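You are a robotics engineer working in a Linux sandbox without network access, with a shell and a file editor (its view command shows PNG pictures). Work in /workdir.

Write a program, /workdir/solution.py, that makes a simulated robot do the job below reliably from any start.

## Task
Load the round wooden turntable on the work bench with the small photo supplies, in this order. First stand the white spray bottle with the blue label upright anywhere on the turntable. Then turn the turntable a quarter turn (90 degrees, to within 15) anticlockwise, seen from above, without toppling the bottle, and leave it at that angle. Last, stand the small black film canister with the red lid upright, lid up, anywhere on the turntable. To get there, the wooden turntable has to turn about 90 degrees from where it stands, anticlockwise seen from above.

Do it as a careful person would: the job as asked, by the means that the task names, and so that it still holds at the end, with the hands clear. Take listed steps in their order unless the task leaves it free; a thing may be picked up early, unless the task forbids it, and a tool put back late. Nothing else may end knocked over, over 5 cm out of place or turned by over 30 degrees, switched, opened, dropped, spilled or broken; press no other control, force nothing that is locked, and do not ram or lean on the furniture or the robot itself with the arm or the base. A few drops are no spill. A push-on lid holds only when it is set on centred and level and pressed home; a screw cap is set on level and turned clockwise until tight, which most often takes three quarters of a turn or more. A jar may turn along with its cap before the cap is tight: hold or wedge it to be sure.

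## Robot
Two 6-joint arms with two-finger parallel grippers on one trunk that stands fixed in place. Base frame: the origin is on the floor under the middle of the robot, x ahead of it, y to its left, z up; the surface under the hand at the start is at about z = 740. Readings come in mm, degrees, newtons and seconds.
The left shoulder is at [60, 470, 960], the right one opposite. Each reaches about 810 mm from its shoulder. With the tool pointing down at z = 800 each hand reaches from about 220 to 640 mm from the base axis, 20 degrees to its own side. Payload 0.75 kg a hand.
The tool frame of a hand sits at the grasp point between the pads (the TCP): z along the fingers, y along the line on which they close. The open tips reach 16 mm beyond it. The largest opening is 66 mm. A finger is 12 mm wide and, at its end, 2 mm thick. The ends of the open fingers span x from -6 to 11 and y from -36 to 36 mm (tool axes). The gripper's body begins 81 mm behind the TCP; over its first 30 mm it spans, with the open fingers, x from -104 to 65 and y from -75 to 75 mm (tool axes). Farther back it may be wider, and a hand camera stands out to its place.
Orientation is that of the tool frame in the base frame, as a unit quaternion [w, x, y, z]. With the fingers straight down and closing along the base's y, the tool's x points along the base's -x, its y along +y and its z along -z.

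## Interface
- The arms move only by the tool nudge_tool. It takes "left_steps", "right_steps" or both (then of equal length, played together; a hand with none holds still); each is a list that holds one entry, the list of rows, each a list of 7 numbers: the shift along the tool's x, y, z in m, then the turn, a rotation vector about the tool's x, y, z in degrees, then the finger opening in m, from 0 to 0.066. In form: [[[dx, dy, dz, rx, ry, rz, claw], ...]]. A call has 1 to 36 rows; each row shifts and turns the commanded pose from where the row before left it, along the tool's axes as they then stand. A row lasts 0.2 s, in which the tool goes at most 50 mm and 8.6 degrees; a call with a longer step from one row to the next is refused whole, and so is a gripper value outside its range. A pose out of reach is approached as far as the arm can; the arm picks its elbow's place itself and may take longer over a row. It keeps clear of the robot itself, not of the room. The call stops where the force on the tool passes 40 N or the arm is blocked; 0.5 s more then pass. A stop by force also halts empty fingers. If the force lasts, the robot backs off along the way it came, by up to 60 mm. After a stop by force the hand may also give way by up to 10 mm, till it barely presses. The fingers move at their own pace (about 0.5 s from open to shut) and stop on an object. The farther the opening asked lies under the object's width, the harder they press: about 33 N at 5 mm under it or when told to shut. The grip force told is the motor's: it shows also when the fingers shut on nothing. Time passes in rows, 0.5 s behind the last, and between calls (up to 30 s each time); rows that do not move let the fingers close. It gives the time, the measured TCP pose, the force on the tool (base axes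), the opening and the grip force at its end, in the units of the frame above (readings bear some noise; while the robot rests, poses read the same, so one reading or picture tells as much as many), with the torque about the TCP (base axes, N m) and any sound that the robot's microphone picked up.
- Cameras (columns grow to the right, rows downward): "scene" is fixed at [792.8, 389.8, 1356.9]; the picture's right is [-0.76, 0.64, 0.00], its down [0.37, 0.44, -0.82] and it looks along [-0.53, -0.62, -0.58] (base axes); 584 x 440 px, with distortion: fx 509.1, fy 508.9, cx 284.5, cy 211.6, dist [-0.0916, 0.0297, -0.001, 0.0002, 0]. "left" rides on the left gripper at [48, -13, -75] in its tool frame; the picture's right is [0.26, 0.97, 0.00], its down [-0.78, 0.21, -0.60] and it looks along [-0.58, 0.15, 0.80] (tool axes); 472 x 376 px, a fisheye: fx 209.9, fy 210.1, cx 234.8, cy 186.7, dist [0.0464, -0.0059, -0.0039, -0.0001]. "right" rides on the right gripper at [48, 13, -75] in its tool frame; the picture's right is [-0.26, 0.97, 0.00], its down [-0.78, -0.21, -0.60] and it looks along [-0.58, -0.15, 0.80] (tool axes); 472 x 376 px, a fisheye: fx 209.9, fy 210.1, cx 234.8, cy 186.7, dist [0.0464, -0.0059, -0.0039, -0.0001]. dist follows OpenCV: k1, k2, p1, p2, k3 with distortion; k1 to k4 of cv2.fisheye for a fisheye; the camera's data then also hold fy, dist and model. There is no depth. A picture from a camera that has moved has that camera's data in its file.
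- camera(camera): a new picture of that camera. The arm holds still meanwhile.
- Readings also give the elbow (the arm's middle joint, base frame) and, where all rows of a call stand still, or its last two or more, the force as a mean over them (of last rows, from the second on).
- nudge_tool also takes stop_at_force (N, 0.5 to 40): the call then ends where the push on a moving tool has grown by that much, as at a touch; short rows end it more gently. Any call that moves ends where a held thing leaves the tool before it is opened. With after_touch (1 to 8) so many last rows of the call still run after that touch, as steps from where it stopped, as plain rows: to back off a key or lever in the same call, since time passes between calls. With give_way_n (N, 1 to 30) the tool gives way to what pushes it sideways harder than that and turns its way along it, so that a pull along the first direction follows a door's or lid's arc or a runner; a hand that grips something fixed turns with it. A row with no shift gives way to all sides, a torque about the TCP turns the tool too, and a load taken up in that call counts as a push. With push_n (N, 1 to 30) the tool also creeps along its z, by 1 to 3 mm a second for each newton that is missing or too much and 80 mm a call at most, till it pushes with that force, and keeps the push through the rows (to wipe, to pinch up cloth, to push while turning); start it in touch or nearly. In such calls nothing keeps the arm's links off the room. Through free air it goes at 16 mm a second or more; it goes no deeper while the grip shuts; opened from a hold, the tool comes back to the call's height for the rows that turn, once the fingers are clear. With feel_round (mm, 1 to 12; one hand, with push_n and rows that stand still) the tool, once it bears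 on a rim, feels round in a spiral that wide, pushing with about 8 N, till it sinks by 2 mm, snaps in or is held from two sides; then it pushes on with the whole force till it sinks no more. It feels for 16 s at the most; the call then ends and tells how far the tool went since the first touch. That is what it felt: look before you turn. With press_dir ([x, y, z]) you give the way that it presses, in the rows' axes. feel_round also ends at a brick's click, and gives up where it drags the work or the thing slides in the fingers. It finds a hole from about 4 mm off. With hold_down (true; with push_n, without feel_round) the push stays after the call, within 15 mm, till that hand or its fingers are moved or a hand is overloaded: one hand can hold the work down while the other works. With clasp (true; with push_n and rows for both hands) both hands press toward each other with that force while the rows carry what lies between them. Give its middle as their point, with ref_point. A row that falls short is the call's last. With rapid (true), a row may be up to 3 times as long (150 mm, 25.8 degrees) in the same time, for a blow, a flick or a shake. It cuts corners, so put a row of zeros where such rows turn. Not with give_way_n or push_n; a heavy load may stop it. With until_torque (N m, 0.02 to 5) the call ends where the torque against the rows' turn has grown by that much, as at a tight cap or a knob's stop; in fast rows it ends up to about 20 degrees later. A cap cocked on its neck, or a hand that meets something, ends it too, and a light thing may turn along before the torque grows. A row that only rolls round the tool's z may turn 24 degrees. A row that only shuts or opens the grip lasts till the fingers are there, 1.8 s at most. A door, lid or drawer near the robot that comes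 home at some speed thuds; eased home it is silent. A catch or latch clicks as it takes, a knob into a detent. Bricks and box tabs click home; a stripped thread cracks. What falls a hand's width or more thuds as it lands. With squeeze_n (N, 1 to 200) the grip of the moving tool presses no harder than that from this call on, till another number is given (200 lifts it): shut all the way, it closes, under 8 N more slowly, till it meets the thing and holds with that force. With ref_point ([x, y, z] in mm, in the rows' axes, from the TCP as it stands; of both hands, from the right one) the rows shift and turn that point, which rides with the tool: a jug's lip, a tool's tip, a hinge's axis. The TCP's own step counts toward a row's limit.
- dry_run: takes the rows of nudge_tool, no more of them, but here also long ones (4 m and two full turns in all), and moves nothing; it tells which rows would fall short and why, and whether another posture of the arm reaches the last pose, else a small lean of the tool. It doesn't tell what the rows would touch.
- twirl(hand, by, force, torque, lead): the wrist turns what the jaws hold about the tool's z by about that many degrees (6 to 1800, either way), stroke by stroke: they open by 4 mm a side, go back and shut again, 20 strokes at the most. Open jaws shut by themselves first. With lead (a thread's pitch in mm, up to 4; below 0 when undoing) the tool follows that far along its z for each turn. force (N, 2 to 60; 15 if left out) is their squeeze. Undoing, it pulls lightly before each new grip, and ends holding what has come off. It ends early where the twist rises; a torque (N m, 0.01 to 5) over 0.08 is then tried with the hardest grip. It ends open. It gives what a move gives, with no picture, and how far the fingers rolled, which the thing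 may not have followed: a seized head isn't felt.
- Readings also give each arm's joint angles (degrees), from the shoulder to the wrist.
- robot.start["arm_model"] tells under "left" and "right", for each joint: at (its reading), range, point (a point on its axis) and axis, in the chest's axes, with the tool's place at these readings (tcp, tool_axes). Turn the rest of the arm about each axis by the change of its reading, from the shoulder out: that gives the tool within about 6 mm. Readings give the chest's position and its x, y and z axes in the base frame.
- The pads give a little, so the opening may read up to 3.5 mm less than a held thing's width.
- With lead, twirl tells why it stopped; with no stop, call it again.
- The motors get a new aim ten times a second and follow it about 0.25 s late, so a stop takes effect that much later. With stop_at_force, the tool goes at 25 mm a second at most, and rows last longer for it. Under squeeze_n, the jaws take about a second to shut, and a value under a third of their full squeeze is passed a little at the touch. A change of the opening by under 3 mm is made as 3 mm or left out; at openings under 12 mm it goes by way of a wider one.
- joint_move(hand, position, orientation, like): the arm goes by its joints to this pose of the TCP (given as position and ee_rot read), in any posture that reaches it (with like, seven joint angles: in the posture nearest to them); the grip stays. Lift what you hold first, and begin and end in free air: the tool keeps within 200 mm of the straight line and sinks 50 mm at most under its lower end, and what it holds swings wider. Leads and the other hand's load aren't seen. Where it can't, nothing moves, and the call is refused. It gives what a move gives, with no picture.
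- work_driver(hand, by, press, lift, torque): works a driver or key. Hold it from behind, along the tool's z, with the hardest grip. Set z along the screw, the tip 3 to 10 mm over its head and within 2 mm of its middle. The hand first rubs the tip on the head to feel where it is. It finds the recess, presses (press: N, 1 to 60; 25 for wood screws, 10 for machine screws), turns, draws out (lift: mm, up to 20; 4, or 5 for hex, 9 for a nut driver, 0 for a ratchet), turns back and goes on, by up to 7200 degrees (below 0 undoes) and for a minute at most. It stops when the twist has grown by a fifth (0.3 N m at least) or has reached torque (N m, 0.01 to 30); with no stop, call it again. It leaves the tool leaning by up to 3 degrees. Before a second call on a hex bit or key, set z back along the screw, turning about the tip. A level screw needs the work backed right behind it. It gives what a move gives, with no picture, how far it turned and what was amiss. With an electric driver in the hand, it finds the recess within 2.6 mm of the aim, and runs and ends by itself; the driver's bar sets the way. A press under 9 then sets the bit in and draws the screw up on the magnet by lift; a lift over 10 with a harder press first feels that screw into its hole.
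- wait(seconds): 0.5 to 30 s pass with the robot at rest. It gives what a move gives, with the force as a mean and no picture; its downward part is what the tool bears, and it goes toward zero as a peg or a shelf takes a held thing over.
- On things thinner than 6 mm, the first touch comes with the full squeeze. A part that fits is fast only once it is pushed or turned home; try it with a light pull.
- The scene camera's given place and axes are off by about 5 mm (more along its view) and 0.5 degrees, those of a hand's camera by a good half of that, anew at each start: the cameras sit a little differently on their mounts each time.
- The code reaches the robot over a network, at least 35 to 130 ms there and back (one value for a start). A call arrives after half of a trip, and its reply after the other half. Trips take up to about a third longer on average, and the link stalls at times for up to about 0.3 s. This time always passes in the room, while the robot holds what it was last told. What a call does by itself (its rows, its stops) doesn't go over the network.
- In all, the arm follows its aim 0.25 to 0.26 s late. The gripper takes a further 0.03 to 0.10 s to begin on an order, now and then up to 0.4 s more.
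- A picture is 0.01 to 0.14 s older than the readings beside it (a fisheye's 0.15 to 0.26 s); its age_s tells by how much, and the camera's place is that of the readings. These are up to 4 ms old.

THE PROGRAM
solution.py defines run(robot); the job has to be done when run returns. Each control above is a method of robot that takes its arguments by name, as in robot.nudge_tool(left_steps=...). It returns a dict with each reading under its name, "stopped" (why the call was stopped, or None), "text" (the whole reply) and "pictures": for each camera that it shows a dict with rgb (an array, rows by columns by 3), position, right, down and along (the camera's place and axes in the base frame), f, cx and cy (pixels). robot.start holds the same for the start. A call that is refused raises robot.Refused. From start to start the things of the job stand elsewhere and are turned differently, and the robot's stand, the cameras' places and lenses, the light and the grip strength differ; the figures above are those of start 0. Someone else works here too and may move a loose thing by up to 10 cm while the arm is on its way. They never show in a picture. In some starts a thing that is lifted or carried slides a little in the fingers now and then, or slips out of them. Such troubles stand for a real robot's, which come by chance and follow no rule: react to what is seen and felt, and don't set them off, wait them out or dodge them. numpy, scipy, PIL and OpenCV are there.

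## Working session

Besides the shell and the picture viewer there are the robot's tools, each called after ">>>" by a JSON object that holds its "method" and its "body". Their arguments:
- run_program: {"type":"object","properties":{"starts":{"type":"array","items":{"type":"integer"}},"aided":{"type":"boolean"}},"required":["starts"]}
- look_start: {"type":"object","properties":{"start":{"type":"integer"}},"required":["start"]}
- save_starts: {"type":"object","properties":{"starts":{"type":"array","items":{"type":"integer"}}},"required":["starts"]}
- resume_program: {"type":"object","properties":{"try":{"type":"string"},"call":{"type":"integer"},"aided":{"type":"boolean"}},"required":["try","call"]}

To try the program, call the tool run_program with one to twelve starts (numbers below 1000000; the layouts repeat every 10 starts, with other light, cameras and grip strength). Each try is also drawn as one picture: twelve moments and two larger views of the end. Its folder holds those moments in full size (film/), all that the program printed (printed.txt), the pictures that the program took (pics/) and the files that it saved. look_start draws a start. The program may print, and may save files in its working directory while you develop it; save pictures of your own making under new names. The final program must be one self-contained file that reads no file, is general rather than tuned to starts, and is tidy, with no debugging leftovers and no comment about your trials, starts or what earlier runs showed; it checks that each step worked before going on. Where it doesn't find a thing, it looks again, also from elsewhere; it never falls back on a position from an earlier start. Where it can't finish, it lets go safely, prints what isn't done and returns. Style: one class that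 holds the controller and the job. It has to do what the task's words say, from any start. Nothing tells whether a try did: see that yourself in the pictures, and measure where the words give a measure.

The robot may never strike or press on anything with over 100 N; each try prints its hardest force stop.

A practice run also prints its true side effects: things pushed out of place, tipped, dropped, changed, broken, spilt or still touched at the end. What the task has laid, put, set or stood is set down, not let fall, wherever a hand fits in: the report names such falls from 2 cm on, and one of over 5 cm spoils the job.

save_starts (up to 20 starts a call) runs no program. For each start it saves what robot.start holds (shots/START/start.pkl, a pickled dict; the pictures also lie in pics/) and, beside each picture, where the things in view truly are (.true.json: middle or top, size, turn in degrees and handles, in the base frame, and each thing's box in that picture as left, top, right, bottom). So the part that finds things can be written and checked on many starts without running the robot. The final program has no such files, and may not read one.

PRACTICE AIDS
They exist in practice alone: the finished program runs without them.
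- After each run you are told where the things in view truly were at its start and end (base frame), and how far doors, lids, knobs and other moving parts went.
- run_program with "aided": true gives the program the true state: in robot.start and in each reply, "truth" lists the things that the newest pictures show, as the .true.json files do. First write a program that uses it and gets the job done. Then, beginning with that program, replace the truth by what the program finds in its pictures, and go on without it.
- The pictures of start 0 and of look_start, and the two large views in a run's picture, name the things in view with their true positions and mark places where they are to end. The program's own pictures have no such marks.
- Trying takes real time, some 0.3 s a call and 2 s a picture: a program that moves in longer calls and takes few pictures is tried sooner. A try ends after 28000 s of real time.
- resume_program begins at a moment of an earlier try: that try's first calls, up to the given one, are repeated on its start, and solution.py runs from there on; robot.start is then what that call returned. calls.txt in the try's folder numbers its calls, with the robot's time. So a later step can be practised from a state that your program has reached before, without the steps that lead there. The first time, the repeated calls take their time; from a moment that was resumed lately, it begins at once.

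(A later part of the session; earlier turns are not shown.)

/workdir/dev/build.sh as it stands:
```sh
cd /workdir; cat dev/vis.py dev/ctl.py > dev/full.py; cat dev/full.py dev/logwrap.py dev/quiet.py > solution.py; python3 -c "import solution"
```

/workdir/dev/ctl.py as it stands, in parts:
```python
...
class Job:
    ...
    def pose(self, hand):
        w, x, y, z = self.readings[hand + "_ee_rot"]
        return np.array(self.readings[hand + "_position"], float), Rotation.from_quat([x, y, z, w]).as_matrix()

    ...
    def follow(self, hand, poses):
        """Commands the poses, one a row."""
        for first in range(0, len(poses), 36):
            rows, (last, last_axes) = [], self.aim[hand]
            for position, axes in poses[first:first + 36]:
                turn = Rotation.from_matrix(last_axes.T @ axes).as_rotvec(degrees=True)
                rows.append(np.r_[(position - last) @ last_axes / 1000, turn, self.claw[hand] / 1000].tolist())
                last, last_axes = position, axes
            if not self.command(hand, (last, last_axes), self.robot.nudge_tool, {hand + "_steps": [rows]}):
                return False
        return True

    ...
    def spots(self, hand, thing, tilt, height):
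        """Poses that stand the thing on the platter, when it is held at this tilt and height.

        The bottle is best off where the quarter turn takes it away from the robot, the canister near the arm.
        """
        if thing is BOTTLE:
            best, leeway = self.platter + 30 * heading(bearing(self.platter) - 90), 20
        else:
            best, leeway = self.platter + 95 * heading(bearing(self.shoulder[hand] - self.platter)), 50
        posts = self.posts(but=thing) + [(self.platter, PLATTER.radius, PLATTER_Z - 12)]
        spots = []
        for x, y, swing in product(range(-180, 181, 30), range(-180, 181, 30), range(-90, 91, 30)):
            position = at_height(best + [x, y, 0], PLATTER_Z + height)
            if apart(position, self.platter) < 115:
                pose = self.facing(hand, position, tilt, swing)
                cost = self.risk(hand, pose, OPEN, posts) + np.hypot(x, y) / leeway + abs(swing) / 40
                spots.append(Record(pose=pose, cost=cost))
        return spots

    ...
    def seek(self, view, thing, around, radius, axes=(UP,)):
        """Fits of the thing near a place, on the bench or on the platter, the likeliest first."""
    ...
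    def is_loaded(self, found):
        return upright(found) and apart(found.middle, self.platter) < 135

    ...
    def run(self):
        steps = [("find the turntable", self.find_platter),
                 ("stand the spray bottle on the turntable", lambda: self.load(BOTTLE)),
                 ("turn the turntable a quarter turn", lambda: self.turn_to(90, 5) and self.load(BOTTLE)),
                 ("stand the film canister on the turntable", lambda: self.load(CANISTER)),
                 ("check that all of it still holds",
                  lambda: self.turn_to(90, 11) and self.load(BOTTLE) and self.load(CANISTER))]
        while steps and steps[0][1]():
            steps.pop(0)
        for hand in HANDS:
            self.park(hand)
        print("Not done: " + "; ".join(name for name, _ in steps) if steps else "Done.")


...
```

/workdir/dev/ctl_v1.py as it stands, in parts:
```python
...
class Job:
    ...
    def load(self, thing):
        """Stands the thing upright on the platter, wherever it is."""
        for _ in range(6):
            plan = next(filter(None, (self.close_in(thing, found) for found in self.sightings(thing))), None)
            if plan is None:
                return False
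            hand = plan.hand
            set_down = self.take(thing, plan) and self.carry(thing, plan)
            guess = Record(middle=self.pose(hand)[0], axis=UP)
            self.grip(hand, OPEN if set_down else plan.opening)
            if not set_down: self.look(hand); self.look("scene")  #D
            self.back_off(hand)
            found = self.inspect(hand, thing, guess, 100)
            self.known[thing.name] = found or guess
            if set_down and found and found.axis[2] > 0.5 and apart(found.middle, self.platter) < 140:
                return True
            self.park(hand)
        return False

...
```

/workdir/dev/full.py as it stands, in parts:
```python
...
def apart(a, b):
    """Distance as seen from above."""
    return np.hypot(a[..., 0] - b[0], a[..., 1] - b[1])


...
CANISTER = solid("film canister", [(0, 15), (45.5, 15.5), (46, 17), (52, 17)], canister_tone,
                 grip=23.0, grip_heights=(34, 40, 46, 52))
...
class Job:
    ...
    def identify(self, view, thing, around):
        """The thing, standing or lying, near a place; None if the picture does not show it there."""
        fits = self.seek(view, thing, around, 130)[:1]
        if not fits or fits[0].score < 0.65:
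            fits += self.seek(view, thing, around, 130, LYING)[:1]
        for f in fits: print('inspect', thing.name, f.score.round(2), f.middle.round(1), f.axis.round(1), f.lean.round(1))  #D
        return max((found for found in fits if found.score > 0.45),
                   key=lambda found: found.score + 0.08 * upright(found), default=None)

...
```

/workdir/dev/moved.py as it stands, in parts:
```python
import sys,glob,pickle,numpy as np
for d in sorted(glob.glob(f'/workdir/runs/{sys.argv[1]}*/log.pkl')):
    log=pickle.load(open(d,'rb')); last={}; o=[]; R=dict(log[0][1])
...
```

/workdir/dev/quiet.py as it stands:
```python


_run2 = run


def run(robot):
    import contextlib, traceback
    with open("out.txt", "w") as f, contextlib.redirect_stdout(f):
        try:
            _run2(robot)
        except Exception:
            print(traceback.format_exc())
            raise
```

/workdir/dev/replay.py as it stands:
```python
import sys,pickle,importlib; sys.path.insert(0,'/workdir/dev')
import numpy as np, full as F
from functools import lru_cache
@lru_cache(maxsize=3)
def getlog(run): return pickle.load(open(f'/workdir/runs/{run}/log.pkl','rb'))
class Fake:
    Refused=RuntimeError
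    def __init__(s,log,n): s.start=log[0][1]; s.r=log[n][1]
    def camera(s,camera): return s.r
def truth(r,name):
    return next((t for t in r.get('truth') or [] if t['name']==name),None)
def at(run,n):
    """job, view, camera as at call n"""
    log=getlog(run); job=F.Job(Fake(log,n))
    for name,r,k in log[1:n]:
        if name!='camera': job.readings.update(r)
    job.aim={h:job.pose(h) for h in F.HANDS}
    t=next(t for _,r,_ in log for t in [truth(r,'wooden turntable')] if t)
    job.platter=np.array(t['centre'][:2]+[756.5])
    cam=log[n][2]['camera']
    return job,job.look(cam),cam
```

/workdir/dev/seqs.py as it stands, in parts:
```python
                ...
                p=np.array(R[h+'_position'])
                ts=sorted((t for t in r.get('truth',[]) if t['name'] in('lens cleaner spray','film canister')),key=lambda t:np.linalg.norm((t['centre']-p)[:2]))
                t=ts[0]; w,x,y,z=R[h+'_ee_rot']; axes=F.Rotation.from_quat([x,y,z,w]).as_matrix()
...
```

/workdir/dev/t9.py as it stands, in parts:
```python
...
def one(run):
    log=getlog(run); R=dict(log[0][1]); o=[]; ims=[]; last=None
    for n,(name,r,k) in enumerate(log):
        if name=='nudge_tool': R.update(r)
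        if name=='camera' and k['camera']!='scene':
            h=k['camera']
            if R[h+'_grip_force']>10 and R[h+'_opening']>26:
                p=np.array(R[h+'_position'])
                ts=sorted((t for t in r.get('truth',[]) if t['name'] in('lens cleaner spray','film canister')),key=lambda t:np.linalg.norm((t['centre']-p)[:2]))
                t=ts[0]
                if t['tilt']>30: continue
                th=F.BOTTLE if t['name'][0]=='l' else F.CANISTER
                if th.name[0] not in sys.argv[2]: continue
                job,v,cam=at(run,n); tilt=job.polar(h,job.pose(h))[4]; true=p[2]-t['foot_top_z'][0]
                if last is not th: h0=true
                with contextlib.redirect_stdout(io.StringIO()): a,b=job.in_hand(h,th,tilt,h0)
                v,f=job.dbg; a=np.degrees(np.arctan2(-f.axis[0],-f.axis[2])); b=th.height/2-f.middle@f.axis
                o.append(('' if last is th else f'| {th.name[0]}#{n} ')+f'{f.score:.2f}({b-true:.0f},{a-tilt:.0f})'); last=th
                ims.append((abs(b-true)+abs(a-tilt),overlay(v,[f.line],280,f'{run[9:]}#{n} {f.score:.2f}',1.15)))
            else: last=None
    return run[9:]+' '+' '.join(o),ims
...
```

```bash
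cd /workdir/dev && export OMP_NUM_THREADS=1 OPENBLAS_NUM_THREADS=1; python3 - <<'E'
s=open('ctl.py').read()
def rep(a,b):
    global s
    assert s.count(a)==1,(s.count(a),a)
    s=s.replace(a,b)
rep("apart(position, self.platter) < 115","apart(position, self.platter) < 110")
rep("apart(found.middle, self.platter) < 135","apart(found.middle, self.platter) < 140")
open('ctl.py','w').write(s)
E
sh build.sh; cd /workdir/dev; cat > t12.py <<'E'
# upright vs lying scores on pictures where the thing truly lies
from replay import *
import glob,io,contextlib
for d in sorted(glob.glob(f'/workdir/runs/{sys.argv[1]}*/log.pkl')):
    run=d.split('/')[-2]; log=getlog(run); R=dict(log[0][1]); o=[]
    for n,(name,r,k) in enumerate(log):
        if name=='nudge_tool': R.update(r)
        if name!='camera': continue
        for nm,th in(('lens cleaner spray',F.BOTTLE),('film canister',F.CANISTER)):
            t=truth(r,nm)
            if t and 70<t['tilt']<110 and t['centre'][2]<800 and min(np.linalg.norm(np.subtract(R[h+'_position'],t['centre'])) for h in F.HANDS)>70 and len(o)<9:
                job,v,cam=at(run,n)
                if cam!='scene' and np.linalg.norm(np.subtract(R[cam+'_position'],t['centre']))>300: continue
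                c=np.array(t['centre'])+[17,-11,0]
                u=job.seek(v,th,c,130)[:1]; l=job.seek(v,th,c,130,F.LYING)[:1]
                o.append(f"{nm[0]}#{n}{cam[0]} "+' '.join(f'{f.score:.2f}' for f in u+l)+''.join(f'({F.apart(f.middle,t["centre"]):.0f})' for f in l))
    if o: print(run,' | '.join(o),flush=True)
E
timeout 550 python3 t12.py '0[01][904]'
```

```text
009_start0 l#81r 0.15 0.54(11) | l#93r 0.20 0.82(18) | l#94s 0.38 0.68(11)
009_start6 f#163r 0.08 0.66(10) | f#166s 0.09 0.77(13) | f#169r 0.21 0.65(8) | f#171r 0.14 0.70(7) | f#173r 0.13 0.68(7)
010_start13 l#25l 0.48 0.86(27) | l#27s 0.54 0.79(12) | l#29r 0.22 0.84(20) | l#42s 0.38 0.78(14) | l#45s 0.35 0.78(13) | l#49r 0.49 0.87(17) | l#60s 0.36 0.80(13) | l#63s 0.31 0.79(13) | l#64s 0.34 0.79(13)
010_start19 l#46r 0.29 0.58(7) | l#48s 0.28 0.71(14) | l#49s 0.28 0.71(14) | l#51r 0.50 0.87(11) | l#53r 0.23 0.57(11) | l#55r 0.34 0.84(13) | l#56s 0.27 0.71(14) | l#58s 0.28 0.71(14) | l#61s 0.28 0.70(14)
014_start101 l#47r 0.61 0.84(14) | l#49s 0.19 0.78(11) | l#50s 0.18 0.77(11) | l#52r 0.42 0.86(15) | l#54r 0.47 0.85(7) | l#56r 0.20 0.87(16) | l#57s 0.21 0.77(11) | l#60r 0.42 0.84(17) | l#62r 0.27 0.83(12)
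```

```bash
cd /workdir/dev && export OMP_NUM_THREADS=1 OPENBLAS_NUM_THREADS=1; sed -i 's/found.score + 0.08 \* upright(found)/found.score + 0.13 * upright(found)/; s/if not fits or fits\[0\].score < 0.65:/if not fits or fits[0].score < 0.7:/' ctl.py
cat > faults.py <<'E'


# dev only: injected faults, chosen by layout (bottle x); (thing, stage)
MODES = {661: ("C", "lift"), 655: ("B", "lift"), 592: ("B", "across"), 346: ("C", "lift"), 628: ("C", "across"),
         479: ("BC", "moved"), 613: ("B", "across"), 414: ("BC", "lift"), 621: ("BC", "moved2"), 387: ("B", "lift")}
_Job = Job


class Job(_Job):
    def __init__(self, robot):
        super().__init__(robot)
        self.mode = MODES[_LAYOUT[0]]; self.fired = set(); print("MODE", self.mode)

    def follow(self, hand, poses):
        k = {32.0: "B", 23.0: "C"}.get(self.claw[hand])
        if k and k in self.mode[0] and k not in self.fired and len(poses) > 2:
            lateral = apart(poses[-1][0], self.aim[hand][0]) > 50
            if (self.mode[1] == "lift" and lateral) or (self.mode[1] == "across" and lateral):
                self.fired.add(k); n = 1 if self.mode[1] == "lift" else int(len(poses) * 0.4)
                super().follow(hand, poses[:n]); g = self.claw[hand]; self.claw[hand] = g + 16; print("DROP")
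                super().follow(hand, poses[n:n + 2] if n > 1 else poses[:1] * 2); self.claw[hand] = g
                super().follow(hand, [self.aim[hand]])
                return False
        return super().follow(hand, poses)

    def sightings(self, thing):
        for f in super().sightings(thing):
            k = "BC"[thing is CANISTER]
            if self.mode[1].startswith("moved") and k not in self.fired:
                self.fired.add(k); print("SHIFT")
                f.middle = f.middle + ([-98, 0, 0] if self.mode[1] == "moved2" else [60, 78 if k == "B" else -78, 0])
            yield f
E
cat > faults2.py <<'E'


_run3 = run
_LAYOUT = []


def run(robot):
    _LAYOUT.append(int(round(next(t for t in robot.start["truth"] if t["name"] == "lens cleaner spray")["centre"][0])))
    _run3(robot)
E
cat > buildf.sh <<'E'
cd /workdir; cat dev/vis.py dev/ctl.py > dev/full.py; cat dev/full.py dev/faults.py dev/logwrap.py dev/quiet.py dev/faults2.py > solution.py; python3 -c "import solution"
E
sh buildf.sh
```

```text
(no output)
```

>>> {"method": "run_program", "body": {"starts": [130,131,132,133,134,135,136,137,138,139], "aided": true}}

```text
start 130: the program ran to its end; ended at 191 s after 103 calls; force stops 0; side effects: canister tipped; canister was dropped, not set down; picture: runs/016_start130/film.png
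truly, at the start (base frame, mm): lens cleaner spray middle [661.0, -131.0, 801.0], turned -32.0 degrees; turntable platter top [477.0, -265.0, 773.0], turned -135.0 degrees; wooden turntable middle [477.0, -265.0, 763.0], turned to -0.0 degrees (shut 0.0, open 360.0); film canister middle [261.0, -489.0, 765.0], turned -135.0 degrees; film canister lid middle [261.0, -489.0, 791.0], turned -135.0 degrees; wide-angle lens front cap middle [318.0, -646.0, 841.0], turned -115.0 degrees; wide-angle lens focus ring middle [318.0, -646.0, 804.0], turned to 0.0 degrees (shut 0.0, open 120.0); wide-angle lens middle [318.0, -646.0, 792.0], turned -115.0 degrees; clear uv filter middle [488.0, -566.0, 743.0], turned -125.0 degrees; rear lens cap middle [318.0, -646.0, 747.0], turned -115.0 degrees; reportage lens front cap middle [334.0, -758.0, 829.0], turned -127.0 degrees; reportage lens focus ring middle [334.0, -758.0, 799.0], turned to 0.0 degrees (shut 0.0, open 120.0); ultra-wide lens front cap middle [219.0, -742.0, 799.0], turned -160.0 degrees; reportage lens middle [334.0, -758.0, 786.0], turned -127.0 degrees; left cupboard door middle [610.0, -766.0, 990.0], turned to 0.0 degrees (shut 0.0, open 125.0); ultra-wide lens focus ring middle [219.0, -742.0, 787.0], turned to 0.0 degrees (shut 0.0, open 120.0)
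truly, at the end (base frame, mm): lens cleaner spray middle [498.0, -283.0, 834.0], turned 23.0 degrees; turntable platter top [477.0, -265.0, 773.0], turned -47.0 degrees; wooden turntable middle [477.0, -265.0, 763.0], turned to 87.9 degrees (shut 0.0, open 360.0); film canister middle [218.0, -520.0, 756.0], turned 94.0 degrees; lens cleaner pump head middle [498.0, -283.0, 908.0], slid to -0.0 (shut 0.0, open 5.0); wide-angle lens front cap middle [318.0, -646.0, 841.0], turned -115.0 degrees; wide-angle lens focus ring middle [318.0, -646.0, 804.0], turned to 0.0 degrees (shut 0.0, open 120.0); wide-angle lens middle [318.0, -646.0, 792.0], turned -115.0 degrees; clear uv filter middle [488.0, -566.0, 743.0], turned -125.0 degrees; rear lens cap middle [318.0, -646.0, 747.0], turned -115.0 degrees; reportage lens front cap middle [334.0, -758.0, 829.0], turned -127.0 degrees; reportage lens focus ring middle [334.0, -758.0, 799.0], turned to 0.0 degrees (shut 0.0, open 120.0); ultra-wide lens front cap middle [219.0, -742.0, 799.0], turned -160.0 degrees; reportage lens middle [334.0, -758.0, 786.0], turned -127.0 degrees; ultra-wide lens focus ring middle [219.0, -742.0, 787.0], turned to 0.0 degrees (shut 0.0, open 120.0); ultra-wide lens middle [219.0, -742.0, 771.0], turned -160.0 degrees
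truly, parts that move: wooden turntable turns from 0 (shut) to 360 (open) degrees: -0 at the start, -3.4 to 87.9 on the way, 87.9 at the end; wide-angle lens focus ring turns from 0 (shut) to 120 (open) degrees: 0 at the start, 0 to 0 on the way, 0 at the end; reportage lens focus ring turns from 0 (shut) to 120 (open) degrees: 0 at the start, 0 to 0 on the way, 0 at the end; left cupboard door turns from 0 (shut) to 125 (open) degrees: 0 at the start, 0 to 0 on the way, 0 at the end; ultra-wide lens focus ring turns from 0 (shut) to 120 (open) degrees: 0 at the start, 0 to 0 on the way, 0 at the end; lens cleaner pump head slides from 0 (shut) to 5 (open) mm: -0 at the start, -0 to -0 on the way, -0 at the end; grey filter case lid turns from 0 (shut) to 125 (open) degrees: -0 at the start, -0 to -0 on the way, -0 at the end; ultra-wide lens aperture ring turns from 0 (shut) to 51 (open) degrees: 0 at the start, 0 to 0 on the way, 0 at the end

start 131: the program ran to its end; ended at 210 s after 147 calls; force stops 0; side effects: none; picture: runs/016_start131/film.png
truly, at the start (base frame, mm): lens cleaner spray middle [655.0, -112.0, 801.0], turned 24.0 degrees; turntable platter top [477.0, -194.0, 773.0], turned -135.0 degrees; wooden turntable middle [477.0, -195.0, 763.0], turned to -0.0 degrees (shut 0.0, open 360.0); film canister middle [327.0, -352.0, 765.0], turned -135.0 degrees; film canister lid middle [327.0, -352.0, 791.0], turned -135.0 degrees; wide-angle lens front cap middle [318.0, -576.0, 841.0], turned -115.0 degrees; wide-angle lens focus ring middle [318.0, -576.0, 804.0], turned to 0.0 degrees (shut 0.0, open 120.0); wide-angle lens middle [318.0, -576.0, 792.0], turned -115.0 degrees; lens cleaner pump head middle [655.0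, -112.0, 875.0], slid to -0.0 (shut 0.0, open 5.0); clear uv filter middle [488.0, -495.0, 743.0], turned -125.0 degrees; rear lens cap middle [318.0, -576.0, 747.0], turned -115.0 degrees; reportage lens front cap middle [334.0, -687.0, 829.0], turned -127.0 degrees; left cupboard door middle [610.0, -695.0, 990.0], turned to 0.0 degrees (shut 0.0, open 125.0); reportage lens focus ring middle [334.0, -687.0, 799.0], turned to 0.0 degrees (shut 0.0, open 120.0); reportage lens middle [334.0, -687.0, 786.0], turned -127.0 degrees; ultra-wide lens front cap middle [219.0, -672.0, 799.0], turned -160.0 degrees
truly, at the end (base frame, mm): lens cleaner spray middle [478.0, -224.0, 834.0], turned 84.0 degrees; turntable platter top [477.0, -194.0, 773.0], turned -48.0 degrees; wooden turntable middle [477.0, -194.0, 763.0], turned to 86.8 degrees (shut 0.0, open 360.0); film canister middle [355.0, -175.0, 798.0], turned -158.0 degrees; lens cleaner pump head middle [478.0, -224.0, 908.0], slid to -0.0 (shut 0.0, open 5.0); wide-angle lens front cap middle [318.0, -576.0, 841.0], turned -115.0 degrees; wide-angle lens focus ring middle [318.0, -576.0, 804.0], turned to 0.0 degrees (shut 0.0, open 120.0); wide-angle lens middle [318.0, -576.0, 792.0], turned -115.0 degrees; film canister lid middle [355.0, -175.0, 824.0], turned -158.0 degrees; rear lens cap middle [318.0, -576.0, 747.0], turned -115.0 degrees; clear uv filter middle [488.0, -495.0, 743.0], turned -125.0 degrees; reportage lens front cap middle [334.0, -687.0, 829.0], turned -127.0 degrees; reportage lens focus ring middle [334.0, -687.0, 799.0], turned to 0.0 degrees (shut 0.0, open 120.0); ultra-wide lens front cap middle [219.0, -672.0, 799.0], turned -160.0 degrees; reportage lens middle [334.0, -687.0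, 786.0], turned -127.0 degrees; ultra-wide lens focus ring middle [219.0, -672.0, 787.0], turned to 0.0 degrees (shut 0.0, open 120.0)
truly, parts that move: wooden turntable turns from 0 (shut) to 360 (open) degrees: -0 at the start, -1.2 to 88 on the way, 86.8 at the end; wide-angle lens focus ring turns from 0 (shut) to 120 (open) degrees: 0 at the start, 0 to 0 on the way, 0 at the end; lens cleaner pump head slides from 0 (shut) to 5 (open) mm: -0 at the start, -0 to -0 on the way, -0 at the end; left cupboard door turns from 0 (shut) to 125 (open) degrees: 0 at the start, 0 to 0 on the way, 0 at the end; reportage lens focus ring turns from 0 (shut) to 120 (open) degrees: 0 at the start, 0 to 0 on the way, 0 at the end; grey filter case lid turns from 0 (shut) to 125 (open) degrees: -0 at the start, -0 to -0 on the way, -0 at the end; wide-angle lens focus switch slides from 0 (shut) to 5 (open) mm: 0 at the start, 0 to 0 on the way, 0 at the end; ultra-wide lens focus ring turns from 0 (shut) to 120 (open) degrees: 0 at the start, 0 to 0 on the way, 0 at the end

start 132: the program ran to its end; ended at 374 s after 179 calls; force stops 0; side effects: none; picture: runs/016_start132/film.png
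truly, at the start (base frame, mm): lens cleaner spray middle [592.0, 420.0, 801.0], turned -170.0 degrees; turntable platter top [575.0, 150.0, 773.0], turned -90.0 degrees; wooden turntable middle [575.0, 150.0, 763.0], turned to -0.0 degrees (shut 0.0, open 360.0); film canister middle [580.0, -155.0, 765.0], turned -90.0 degrees; lens cleaner pump head middle [592.0, 420.0, 875.0], slid to -0.0 (shut 0.0, open 5.0); film canister lid middle [580.0, -155.0, 791.0], turned -90.0 degrees; dust brush middle [550.0, 600.0, 756.0], turned -90.0 degrees
truly, at the end (base frame, mm): lens cleaner spray middle [606.0, 154.0, 834.0], turned -55.0 degrees; turntable platter top [575.0, 150.0, 773.0], turned 1.0 degrees; wooden turntable middle [575.0, 150.0, 763.0], turned to 91.1 degrees (shut 0.0, open 360.0); film canister middle [538.0, 53.0, 798.0], turned -58.0 degrees; lens cleaner pump head middle [606.0, 154.0, 908.0], slid to -0.0 (shut 0.0, open 5.0); dust brush middle [550.0, 600.0, 756.0], turned -90.0 degrees
truly, parts that move: wooden turntable turns from 0 (shut) to 360 (open) degrees: -0 at the start, -1.5 to 91.6 on the way, 91.1 at the end; lens cleaner pump head slides from 0 (shut) to 5 (open) mm: -0 at the start, -0 to -0 on the way, -0 at the end; grey filter case lid turns from 0 (shut) to 125 (open) degrees: -0 at the start, -0 to -0 on the way, -0 at the end; wide-angle lens focus ring turns from 0 (shut) to 120 (open) degrees: 0 at the start, 0 to 0 on the way, 0 at the end; ultra-wide lens focus ring turns from 0 (shut) to 120 (open) degrees: 0 at the start, 0 to 0 on the way, 0 at the end; ultra-wide lens aperture ring turns from 0 (shut) to 51 (open) degrees: 0 at the start, 0 to 0 on the way, 0 at the end; wide-angle lens focus switch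 slides from 0 (shut) to 5 (open) mm: 0 at the start, 0 to 0 on the way, 0 at the end

start 133: the program ran to its end; ended at 227 s after 108 calls; force stops 0; side effects: canister tipped; canister was dropped, not set down; picture: runs/016_start133/film.png
truly, at the start (base frame, mm): lens cleaner spray middle [346.0, 307.0, 801.0], turned 81.0 degrees; turntable platter top [548.0, -18.0, 773.0], turned -45.0 degrees; wooden turntable middle [548.0, -18.0, 763.0], turned to -0.0 degrees (shut 0.0, open 360.0); film canister middle [684.0, -147.0, 765.0], turned -45.0 degrees; lens cleaner pump head middle [346.0, 307.0, 875.0], slid to -0.0 (shut 0.0, open 5.0); dust brush middle [212.0, 283.0, 756.0], turned -45.0 degrees; lens cloth middle [542.0, 327.0, 743.0], its own corners [[417.0, 314.0, 744.0], [555.0, 202.0, 743.0], [668.0, 340.0, 745.0], [529.0, 454.0, 743.0]], 100% lying open; drying dish middle [375.0, 474.0, 761.0], turned -45.0 degrees
truly, at the end (base frame, mm): lens cleaner spray middle [543.0, -43.0, 834.0], turned -171.0 degrees; turntable platter top [548.0, -18.0, 773.0], turned 43.0 degrees; wooden turntable middle [548.0, -18.0, 763.0], turned to 87.8 degrees (shut 0.0, open 360.0); film canister middle [784.0, -415.0, 755.0], turned 134.0 degrees; drying dish middle [375.0, 474.0, 761.0], turned -45.0 degrees; dust brush middle [212.0, 283.0, 756.0], turned -45.0 degrees; silica gel jar lid middle [502.0, 615.0, 840.0], turned -30.0 degrees; lens cloth middle [542.0, 327.0, 743.0], its own corners [[417.0, 314.0, 744.0], [555.0, 202.0, 743.0], [668.0, 340.0, 745.0], [529.0, 454.0, 743.0]], 100% lying open; silica gel jar middle [502.0, 615.0, 792.0], turned -30.0 degrees; lens cleaner pump head middle [543.0, -43.0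, 908.0], slid to -0.0 (shut 0.0, open 5.0)
truly, parts that move: wooden turntable turns from 0 (shut) to 360 (open) degrees: -0 at the start, -1.2 to 88.4 on the way, 87.8 at the end; lens cleaner pump head slides from 0 (shut) to 5 (open) mm: -0 at the start, -0 to -0 on the way, -0 at the end; grey filter case lid turns from 0 (shut) to 125 (open) degrees: -0 at the start, -0 to -0 on the way, -0 at the end; wide-angle lens focus ring turns from 0 (shut) to 120 (open) degrees: 0 at the start, 0 to 0 on the way, 0 at the end; ultra-wide lens focus ring turns from 0 (shut) to 120 (open) degrees: 0 at the start, 0 to 0 on the way, 0 at the end; wide-angle lens focus switch slides from 0 (shut) to 5 (open) mm: 0 at the start, 0 to 0 on the way, 0 at the end

start 134: the program ran to its end; ended at 205 s after 141 calls; force stops 0; side effects: none; picture: runs/016_start134/film.png
truly, at the start (base frame, mm): lens cleaner spray middle [628.0, 420.0, 801.0], turned 126.0 degrees; turntable platter top [525.0, 50.0, 773.0], turned -90.0 degrees; wooden turntable middle [525.0, 50.0, 763.0], turned to -0.0 degrees (shut 0.0, open 360.0); film canister middle [590.0, -200.0, 765.0], turned -90.0 degrees; film canister lid middle [590.0, -200.0, 791.0], turned -90.0 degrees; wide-angle lens front cap middle [682.0, -332.0, 841.0], turned -70.0 degrees
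truly, at the end (base frame, mm): lens cleaner spray middle [547.0, 39.0, 834.0], turned 156.0 degrees; turntable platter top [525.0, 50.0, 773.0], turned -1.0 degrees; wooden turntable middle [525.0, 50.0, 763.0], turned to 88.7 degrees (shut 0.0, open 360.0); film canister middle [453.0, -10.0, 798.0], turned 126.0 degrees; dust brush middle [500.0, 500.0, 756.0], turned -90.0 degrees; wide-angle lens front cap middle [682.0, -332.0, 841.0], turned -70.0 degrees; wide-angle lens focus ring middle [682.0, -332.0, 804.0], turned to 0.0 degrees (shut 0.0, open 120.0); ultra-wide lens front cap middle [680.0, -470.0, 799.0], turned -115.0 degrees; wide-angle lens middle [682.0, -332.0, 792.0], turned -70.0 degrees; ultra-wide lens focus ring middle [680.0, -470.0, 787.0], turned to 0.0 degrees (shut 0.0, open 120.0); ultra-wide lens middle [680.0, -470.0, 771.0], turned -115.0 degrees; lens cleaner pump head middle [547.0, 39.0, 908.0], slid to -0.0 (shut 0.0, open 5.0); ultra-wide lens aperture ring middle [680.0, -470.0, 760.0], turned to 0.0 degrees (shut 0.0, open 51.0); rear lens cap middle [680.0, -470.0, 747.0], turned -115.0 degrees; rear lens cap middle [682.0, -332.0, 747.0], turned -70.0 degrees
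truly, parts that move: wooden turntable turns from 0 (shut) to 360 (open) degrees: -0 at the start, -0 to 88.7 on the way, 88.7 at the end; wide-angle lens focus ring turns from 0 (shut) to 120 (open) degrees: 0 at the start, 0 to 0 on the way, 0 at the end; lens cleaner pump head slides from 0 (shut) to 5 (open) mm: -0 at the start, -0 to -0 on the way, -0 at the end; grey filter case lid turns from 0 (shut) to 125 (open) degrees: -0 at the start, -0 to -0 on the way, -0 at the end; reportage lens focus ring turns from 0 (shut) to 120 (open) degrees: 0 at the start, 0 to 0 on the way, 0 at the end; ultra-wide lens focus ring turns from 0 (shut) to 120 (open) degrees: 0 at the start, 0 to 0 on the way, 0 at the end; wide-angle lens focus switch slides from 0 (shut) to 5 (open) mm: 0 at the start, 0 to 0 on the way, 0 at the end; ultra-wide lens aperture ring turns from 0 (shut) to 51 (open) degrees: 0 at the start, 0 to 0 on the way, 0 at the end

start 135: the program ran to its end; ended at 202 s after 142 calls; force stops 0; side effects: none; picture: runs/016_start135/film.png
truly, at the start (base frame, mm): lens cleaner spray middle [479.0, 327.0, 801.0], turned -69.0 degrees; turntable platter top [525.0, 100.0, 773.0], turned -90.0 degrees; wooden turntable middle [525.0, 100.0, 763.0], turned to -0.0 degrees (shut 0.0, open 360.0); film canister middle [502.0, -150.0, 765.0], turned -90.0 degrees; lens cleaner pump head middle [479.0, 327.0, 875.0], slid to -0.0 (shut 0.0, open 5.0); film canister lid middle [502.0, -150.0, 791.0], turned -90.0 degrees; dust brush middle [500.0, 550.0, 756.0], turned -90.0 degrees; wide-angle lens front cap middle [682.0, -282.0, 841.0], turned -70.0 degrees
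truly, at the end (base frame, mm): lens cleaner spray middle [559.0, 101.0, 834.0], turned 13.0 degrees; turntable platter top [525.0, 100.0, 773.0], turned -4.0 degrees; wooden turntable middle [525.0, 100.0, 763.0], turned to 86.2 degrees (shut 0.0, open 360.0); film canister middle [452.0, 44.0, 798.0], turned -71.0 degrees; dust brush middle [500.0, 550.0, 756.0], turned -90.0 degrees; lens cleaner pump head middle [559.0, 101.0, 908.0], slid to -0.0 (shut 0.0, open 5.0); wide-angle lens front cap middle [682.0, -282.0, 841.0], turned -70.0 degrees; ultra-wide lens front cap middle [680.0, -420.0, 799.0], turned -115.0 degrees; ultra-wide lens focus ring middle [680.0, -420.0, 787.0], turned to 0.0 degrees (shut 0.0, open 120.0); film canister lid middle [452.0, 44.0, 824.0], turned -71.0 degrees; wide-angle lens focus ring middle [682.0, -282.0, 804.0], turned to 0.0 degrees (shut 0.0, open 120.0); ultra-wide lens middle [680.0, -420.0, 771.0], turned -115.0 degrees; wide-angle lens middle [682.0, -282.0, 792.0], turned -70.0 degrees; ultra-wide lens aperture ring middle [680.0, -420.0, 760.0], turned to 0.0 degrees (shut 0.0, open 51.0)
truly, parts that move: wooden turntable turns from 0 (shut) to 360 (open) degrees: -0 at the start, -1.6 to 86.7 on the way, 86.2 at the end; lens cleaner pump head slides from 0 (shut) to 5 (open) mm: -0 at the start, -0 to -0 on the way, -0 at the end; wide-angle lens focus ring turns from 0 (shut) to 120 (open) degrees: 0 at the start, 0 to 0 on the way, 0 at the end; ultra-wide lens focus ring turns from 0 (shut) to 120 (open) degrees: 0 at the start, 0 to 0 on the way, 0 at the end; ultra-wide lens aperture ring turns from 0 (shut) to 51 (open) degrees: 0 at the start, 0 to 0 on the way, 0 at the end; grey filter case lid turns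 from 0 (shut) to 125 (open) degrees: -0 at the start, -0 to -0 on the way, -0 at the end; reportage lens focus ring turns from 0 (shut) to 120 (open) degrees: 0 at the start, 0 to 0 on the way, 0 at the end; wide-angle lens focus switch slides from 0 (shut) to 5 (open) mm: 0 at the start, 0 to 0 on the way, 0 at the end

start 136: the program ran to its end; ended at 138 s after 48 calls; force stops 0; side effects: spray tipped; spray was dropped, not set down; lens cleaner spray was let fall 9 cm into its place; picture: runs/016_start136/film.png
truly, at the start (base frame, mm): lens cleaner spray middle [613.0, -49.0, 801.0], turned -53.0 degrees; turntable platter top [477.0, -265.0, 773.0], turned -135.0 degrees; wooden turntable middle [477.0, -265.0, 763.0], turned to -0.0 degrees (shut 0.0, open 360.0); film canister middle [363.0, -505.0, 765.0], turned -135.0 degrees; film canister lid middle [363.0, -505.0, 791.0], turned -135.0 degrees; wide-angle lens front cap middle [318.0, -646.0, 841.0], turned -115.0 degrees; wide-angle lens focus ring middle [318.0, -646.0, 804.0], turned to 0.0 degrees (shut 0.0, open 120.0); wide-angle lens middle [318.0, -646.0, 792.0], turned -115.0 degrees; clear uv filter middle [488.0, -566.0, 743.0], turned -125.0 degrees; rear lens cap middle [318.0, -646.0, 747.0], turned -115.0 degrees; reportage lens front cap middle [334.0, -758.0, 829.0], turned -127.0 degrees; grey filter case lid middle [643.0, -558.0, 756.0], turned to -0.0 degrees (shut 0.0, open 125.0); reportage lens focus ring middle [334.0, -758.0, 799.0], turned to 0.0 degrees (shut 0.0, open 120.0); lens cleaner pump head middle [613.0, -49.0, 875.0], slid to -0.0 (shut 0.0, open 5.0); ultra-wide lens front cap middle [219.0, -742.0, 799.0], turned -160.0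 degrees; grey filter case middle [643.0, -558.0, 747.0], turned -141.0 degrees
truly, at the end (base frame, mm): lens cleaner spray middle [635.0, -60.0, 760.0], turned -42.0 degrees; turntable platter top [477.0, -265.0, 773.0], turned -135.0 degrees; wooden turntable middle [477.0, -265.0, 763.0], turned to -0.0 degrees (shut 0.0, open 360.0); film canister middle [363.0, -505.0, 765.0], turned -135.0 degrees; film canister lid middle [363.0, -505.0, 791.0], turned -135.0 degrees; wide-angle lens front cap middle [318.0, -646.0, 841.0], turned -115.0 degrees; wide-angle lens focus switch middle [328.0, -611.0, 778.0], slid to 0.0 (shut 0.0, open 5.0); wide-angle lens focus ring middle [318.0, -646.0, 804.0], turned to 0.0 degrees (shut 0.0, open 120.0); wide-angle lens middle [318.0, -646.0, 792.0], turned -115.0 degrees; clear uv filter middle [488.0, -566.0, 743.0], turned -125.0 degrees; rear lens cap middle [318.0, -646.0, 747.0], turned -115.0 degrees; reportage lens front cap middle [334.0, -758.0, 829.0], turned -127.0 degrees; reportage lens focus ring middle [334.0, -758.0, 799.0], turned to 0.0 degrees (shut 0.0, open 120.0); ultra-wide lens front cap middle [219.0, -742.0, 799.0], turned -160.0 degrees; reportage lens middle [334.0, -758.0, 786.0], turned -127.0 degrees; grey filter case lid middle [643.0, -558.0, 756.0], turned to -0.0 degrees (shut 0.0, open 125.0)
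truly, parts that move: wooden turntable turns from 0 (shut) to 360 (open) degrees: -0 at the start, -0 to -0 on the way, -0 at the end; wide-angle lens focus ring turns from 0 (shut) to 120 (open) degrees: 0 at the start, 0 to 0 on the way, 0 at the end; grey filter case lid turns from 0 (shut) to 125 (open) degrees: -0 at the start, -0 to -0 on the way, -0 at the end; reportage lens focus ring turns from 0 (shut) to 120 (open) degrees: 0 at the start, 0 to 0 on the way, 0 at the end; lens cleaner pump head slides from 0 (shut) to 5 (open) mm: -0 at the start, -0 to -0 on the way, -0 at the end; wide-angle lens focus switch slides from 0 (shut) to 5 (open) mm: 0 at the start, 0 to 0 on the way, 0 at the end; left cupboard door turns from 0 (shut) to 125 (open) degrees: 0 at the start, 0 to 0 on the way, 0 at the end; ultra-wide lens focus ring turns from 0 (shut) to 120 (open) degrees: 0 at the start, 0 to 0 on the way, 0 at the end

start 137: the program ran to its end; ended at 123 s after 48 calls; force stops 0; side effects: spray tipped; spray on the floor; spray was dropped, not set down; lens cleaner spray was let fall 78 cm into its place; picture: runs/016_start137/film.png
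truly, at the start (base frame, mm): lens cleaner spray middle [414.0, 458.0, 801.0], turned -73.0 degrees; turntable platter top [525.0, 100.0, 773.0], turned -90.0 degrees; wooden turntable middle [525.0, 100.0, 763.0], turned to -0.0 degrees (shut 0.0, open 360.0); film canister middle [530.0, -97.0, 765.0], turned -90.0 degrees; film canister lid middle [530.0, -97.0, 791.0], turned -90.0 degrees; lens cleaner pump head middle [414.0, 458.0, 875.0], slid to -0.0 (shut 0.0, open 5.0); wide-angle lens front cap middle [682.0, -282.0, 841.0], turned -70.0 degrees; dust brush middle [500.0, 550.0, 756.0], turned -90.0 degrees; wide-angle lens focus ring middle [682.0, -282.0, 804.0], turned to 0.0 degrees (shut 0.0, open 120.0); wide-angle lens middle [682.0, -282.0, 792.0], turned -70.0 degrees
truly, at the end (base frame, mm): lens cleaner spray middle [250.0, 361.0, 20.0], turned 6.0 degrees; turntable platter top [525.0, 100.0, 773.0], turned -90.0 degrees; wooden turntable middle [525.0, 100.0, 763.0], turned to -0.0 degrees (shut 0.0, open 360.0); film canister middle [530.0, -97.0, 765.0], turned -90.0 degrees; dust brush middle [500.0, 550.0, 756.0], turned -90.0 degrees; wide-angle lens front cap middle [682.0, -282.0, 841.0], turned -70.0 degrees; ultra-wide lens front cap middle [680.0, -420.0, 799.0], turned -115.0 degrees; ultra-wide lens focus ring middle [680.0, -420.0, 787.0], turned to 0.0 degrees (shut 0.0, open 120.0); film canister lid middle [530.0, -97.0, 791.0], turned -90.0 degrees; ultra-wide lens middle [680.0, -420.0, 771.0], turned -115.0 degrees; wide-angle lens focus ring middle [682.0, -282.0, 804.0], turned to 0.0 degrees (shut 0.0, open 120.0); wide-angle lens middle [682.0, -282.0, 792.0], turned -70.0 degrees; ultra-wide lens aperture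 ring middle [680.0, -420.0, 760.0], turned to 0.0 degrees (shut 0.0, open 51.0); rear lens cap middle [680.0, -420.0, 747.0], turned -115.0 degrees
truly, parts that move: wooden turntable turns from 0 (shut) to 360 (open) degrees: -0 at the start, -0 to -0 on the way, -0 at the end; lens cleaner pump head slides from 0 (shut) to 5 (open) mm: -0 at the start, -0 to -0 on the way, -0 at the end; wide-angle lens focus ring turns from 0 (shut) to 120 (open) degrees: 0 at the start, 0 to 0 on the way, 0 at the end; ultra-wide lens focus ring turns from 0 (shut) to 120 (open) degrees: 0 at the start, 0 to 0 on the way, 0 at the end; ultra-wide lens aperture ring turns from 0 (shut) to 51 (open) degrees: 0 at the start, 0 to 0 on the way, 0 at the end

start 138: the program ran to its end; ended at 142 s after 105 calls; force stops 0; side effects: none; picture: runs/016_start138/film.png
truly, at the start (base frame, mm): lens cleaner spray middle [621.0, 424.0, 801.0], turned 78.0 degrees; turntable platter top [525.0, 50.0, 773.0], turned -90.0 degrees; wooden turntable middle [525.0, 50.0, 763.0], turned to -0.0 degrees (shut 0.0, open 360.0); film canister middle [633.0, -200.0, 765.0], turned -90.0 degrees; film canister lid middle [633.0, -200.0, 791.0], turned -90.0 degrees; wide-angle lens front cap middle [682.0, -332.0, 841.0], turned -70.0 degrees
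truly, at the end (base frame, mm): lens cleaner spray middle [550.0, 43.0, 834.0], turned 105.0 degrees; turntable platter top [525.0, 50.0, 773.0], turned -3.0 degrees; wooden turntable middle [525.0, 50.0, 763.0], turned to 86.8 degrees (shut 0.0, open 360.0); film canister middle [462.0, -21.0, 798.0], turned -65.0 degrees; dust brush middle [500.0, 500.0, 756.0], turned -90.0 degrees; wide-angle lens front cap middle [682.0, -332.0, 841.0], turned -70.0 degrees; wide-angle lens focus ring middle [682.0, -332.0, 804.0], turned to 0.0 degrees (shut 0.0, open 120.0); ultra-wide lens front cap middle [680.0, -470.0, 799.0], turned -115.0 degrees; wide-angle lens middle [682.0, -332.0, 792.0], turned -70.0 degrees; ultra-wide lens focus ring middle [680.0, -470.0, 787.0], turned to 0.0 degrees (shut 0.0, open 120.0); lens cleaner pump head middle [550.0, 43.0, 908.0], slid to -0.0 (shut 0.0, open 5.0); ultra-wide lens middle [680.0, -470.0, 771.0], turned -115.0 degrees; ultra-wide lens aperture ring middle [680.0, -470.0, 760.0], turned to 0.0 degrees (shut 0.0, open 51.0); film canister lid middle [462.0, -21.0, 824.0], turned -65.0 degrees
truly, parts that move: wooden turntable turns from 0 (shut) to 360 (open) degrees: -0 at the start, -0.5 to 87 on the way, 86.8 at the end; wide-angle lens focus ring turns from 0 (shut) to 120 (open) degrees: 0 at the start, 0 to 0 on the way, 0 at the end; lens cleaner pump head slides from 0 (shut) to 5 (open) mm: -0 at the start, -0 to -0 on the way, -0 at the end; grey filter case lid turns from 0 (shut) to 125 (open) degrees: -0 at the start, -0 to -0 on the way, -0 at the end; reportage lens focus ring turns from 0 (shut) to 120 (open) degrees: 0 at the start, 0 to 0 on the way, 0 at the end; ultra-wide lens focus ring turns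 from 0 (shut) to 120 (open) degrees: 0 at the start, 0 to 0 on the way, 0 at the end; ultra-wide lens aperture ring turns from 0 (shut) to 51 (open) degrees: 0 at the start, 0 to 0 on the way, 0 at the end; wide-angle lens focus switch slides from 0 (shut) to 5 (open) mm: 0 at the start, 0 to 0 on the way, 0 at the end

start 139: the program ran to its end; ended at 270 s after 157 calls; force stops 0; side effects: none; picture: runs/016_start139/film.png
truly, at the start (base frame, mm): lens cleaner spray middle [387.0, 157.0, 801.0], turned 33.0 degrees; turntable platter top [548.0, -18.0, 773.0], turned -45.0 degrees; wooden turntable middle [548.0, -18.0, 763.0], turned to -0.0 degrees (shut 0.0, open 360.0); film canister middle [703.0, -165.0, 765.0], turned -45.0 degrees; lens cleaner pump head middle [387.0, 157.0, 875.0], slid to -0.0 (shut 0.0, open 5.0); dust brush middle [212.0, 283.0, 756.0], turned -45.0 degrees; lens cloth middle [542.0, 327.0, 743.0], its own corners [[417.0, 314.0, 744.0], [555.0, 202.0, 743.0], [668.0, 340.0, 745.0], [529.0, 454.0, 743.0]], 100% lying open; drying dish middle [375.0, 474.0, 761.0], turned -45.0 degrees; film canister lid middle [703.0, -165.0, 791.0], turned -45.0 degrees
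truly, at the end (base frame, mm): lens cleaner spray middle [577.0, -39.0, 834.0], turned 154.0 degrees; turntable platter top [548.0, -18.0, 773.0], turned 45.0 degrees; wooden turntable middle [548.0, -18.0, 763.0], turned to 89.9 degrees (shut 0.0, open 360.0); film canister middle [508.0, -113.0, 798.0], turned -40.0 degrees; drying dish middle [375.0, 474.0, 761.0], turned -45.0 degrees; dust brush middle [212.0, 283.0, 756.0], turned -45.0 degrees; silica gel jar lid middle [502.0, 615.0, 840.0], turned -30.0 degrees; lens cloth middle [542.0, 327.0, 743.0], its own corners [[417.0, 314.0, 744.0], [555.0, 202.0, 743.0], [668.0, 340.0, 745.0], [529.0, 454.0, 743.0]], 100% lying open; silica gel jar middle [502.0, 615.0, 792.0], turned -30.0 degrees; film canister lid middle [508.0, -113.0, 824.0], turned -40.0 degrees; lens cleaner pump head middle [577.0, -39.0, 908.0], slid to -0.0 (shut 0.0, open 5.0)
truly, parts that move: wooden turntable turns from 0 (shut) to 360 (open) degrees: -0 at the start, -0 to 90.1 on the way, 89.9 at the end; lens cleaner pump head slides from 0 (shut) to 5 (open) mm: -0 at the start, -0 to -0 on the way, -0 at the end; grey filter case lid turns from 0 (shut) to 125 (open) degrees: -0 at the start, -0 to -0 on the way, -0 at the end; wide-angle lens focus ring turns from 0 (shut) to 120 (open) degrees: 0 at the start, 0 to 0 on the way, 0 at the end; ultra-wide lens focus ring turns from 0 (shut) to 120 (open) degrees: 0 at the start, 0 to 0 on the way, 0 at the end; reportage lens focus ring turns from 0 (shut) to 120 (open) degrees: 0 at the start, 0 to 0 on the way, 0 at the end; wide-angle lens focus switch slides from 0 (shut) to 5 (open) mm: 0 at the start, 0 to 0 on the way, 0 at the end
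```

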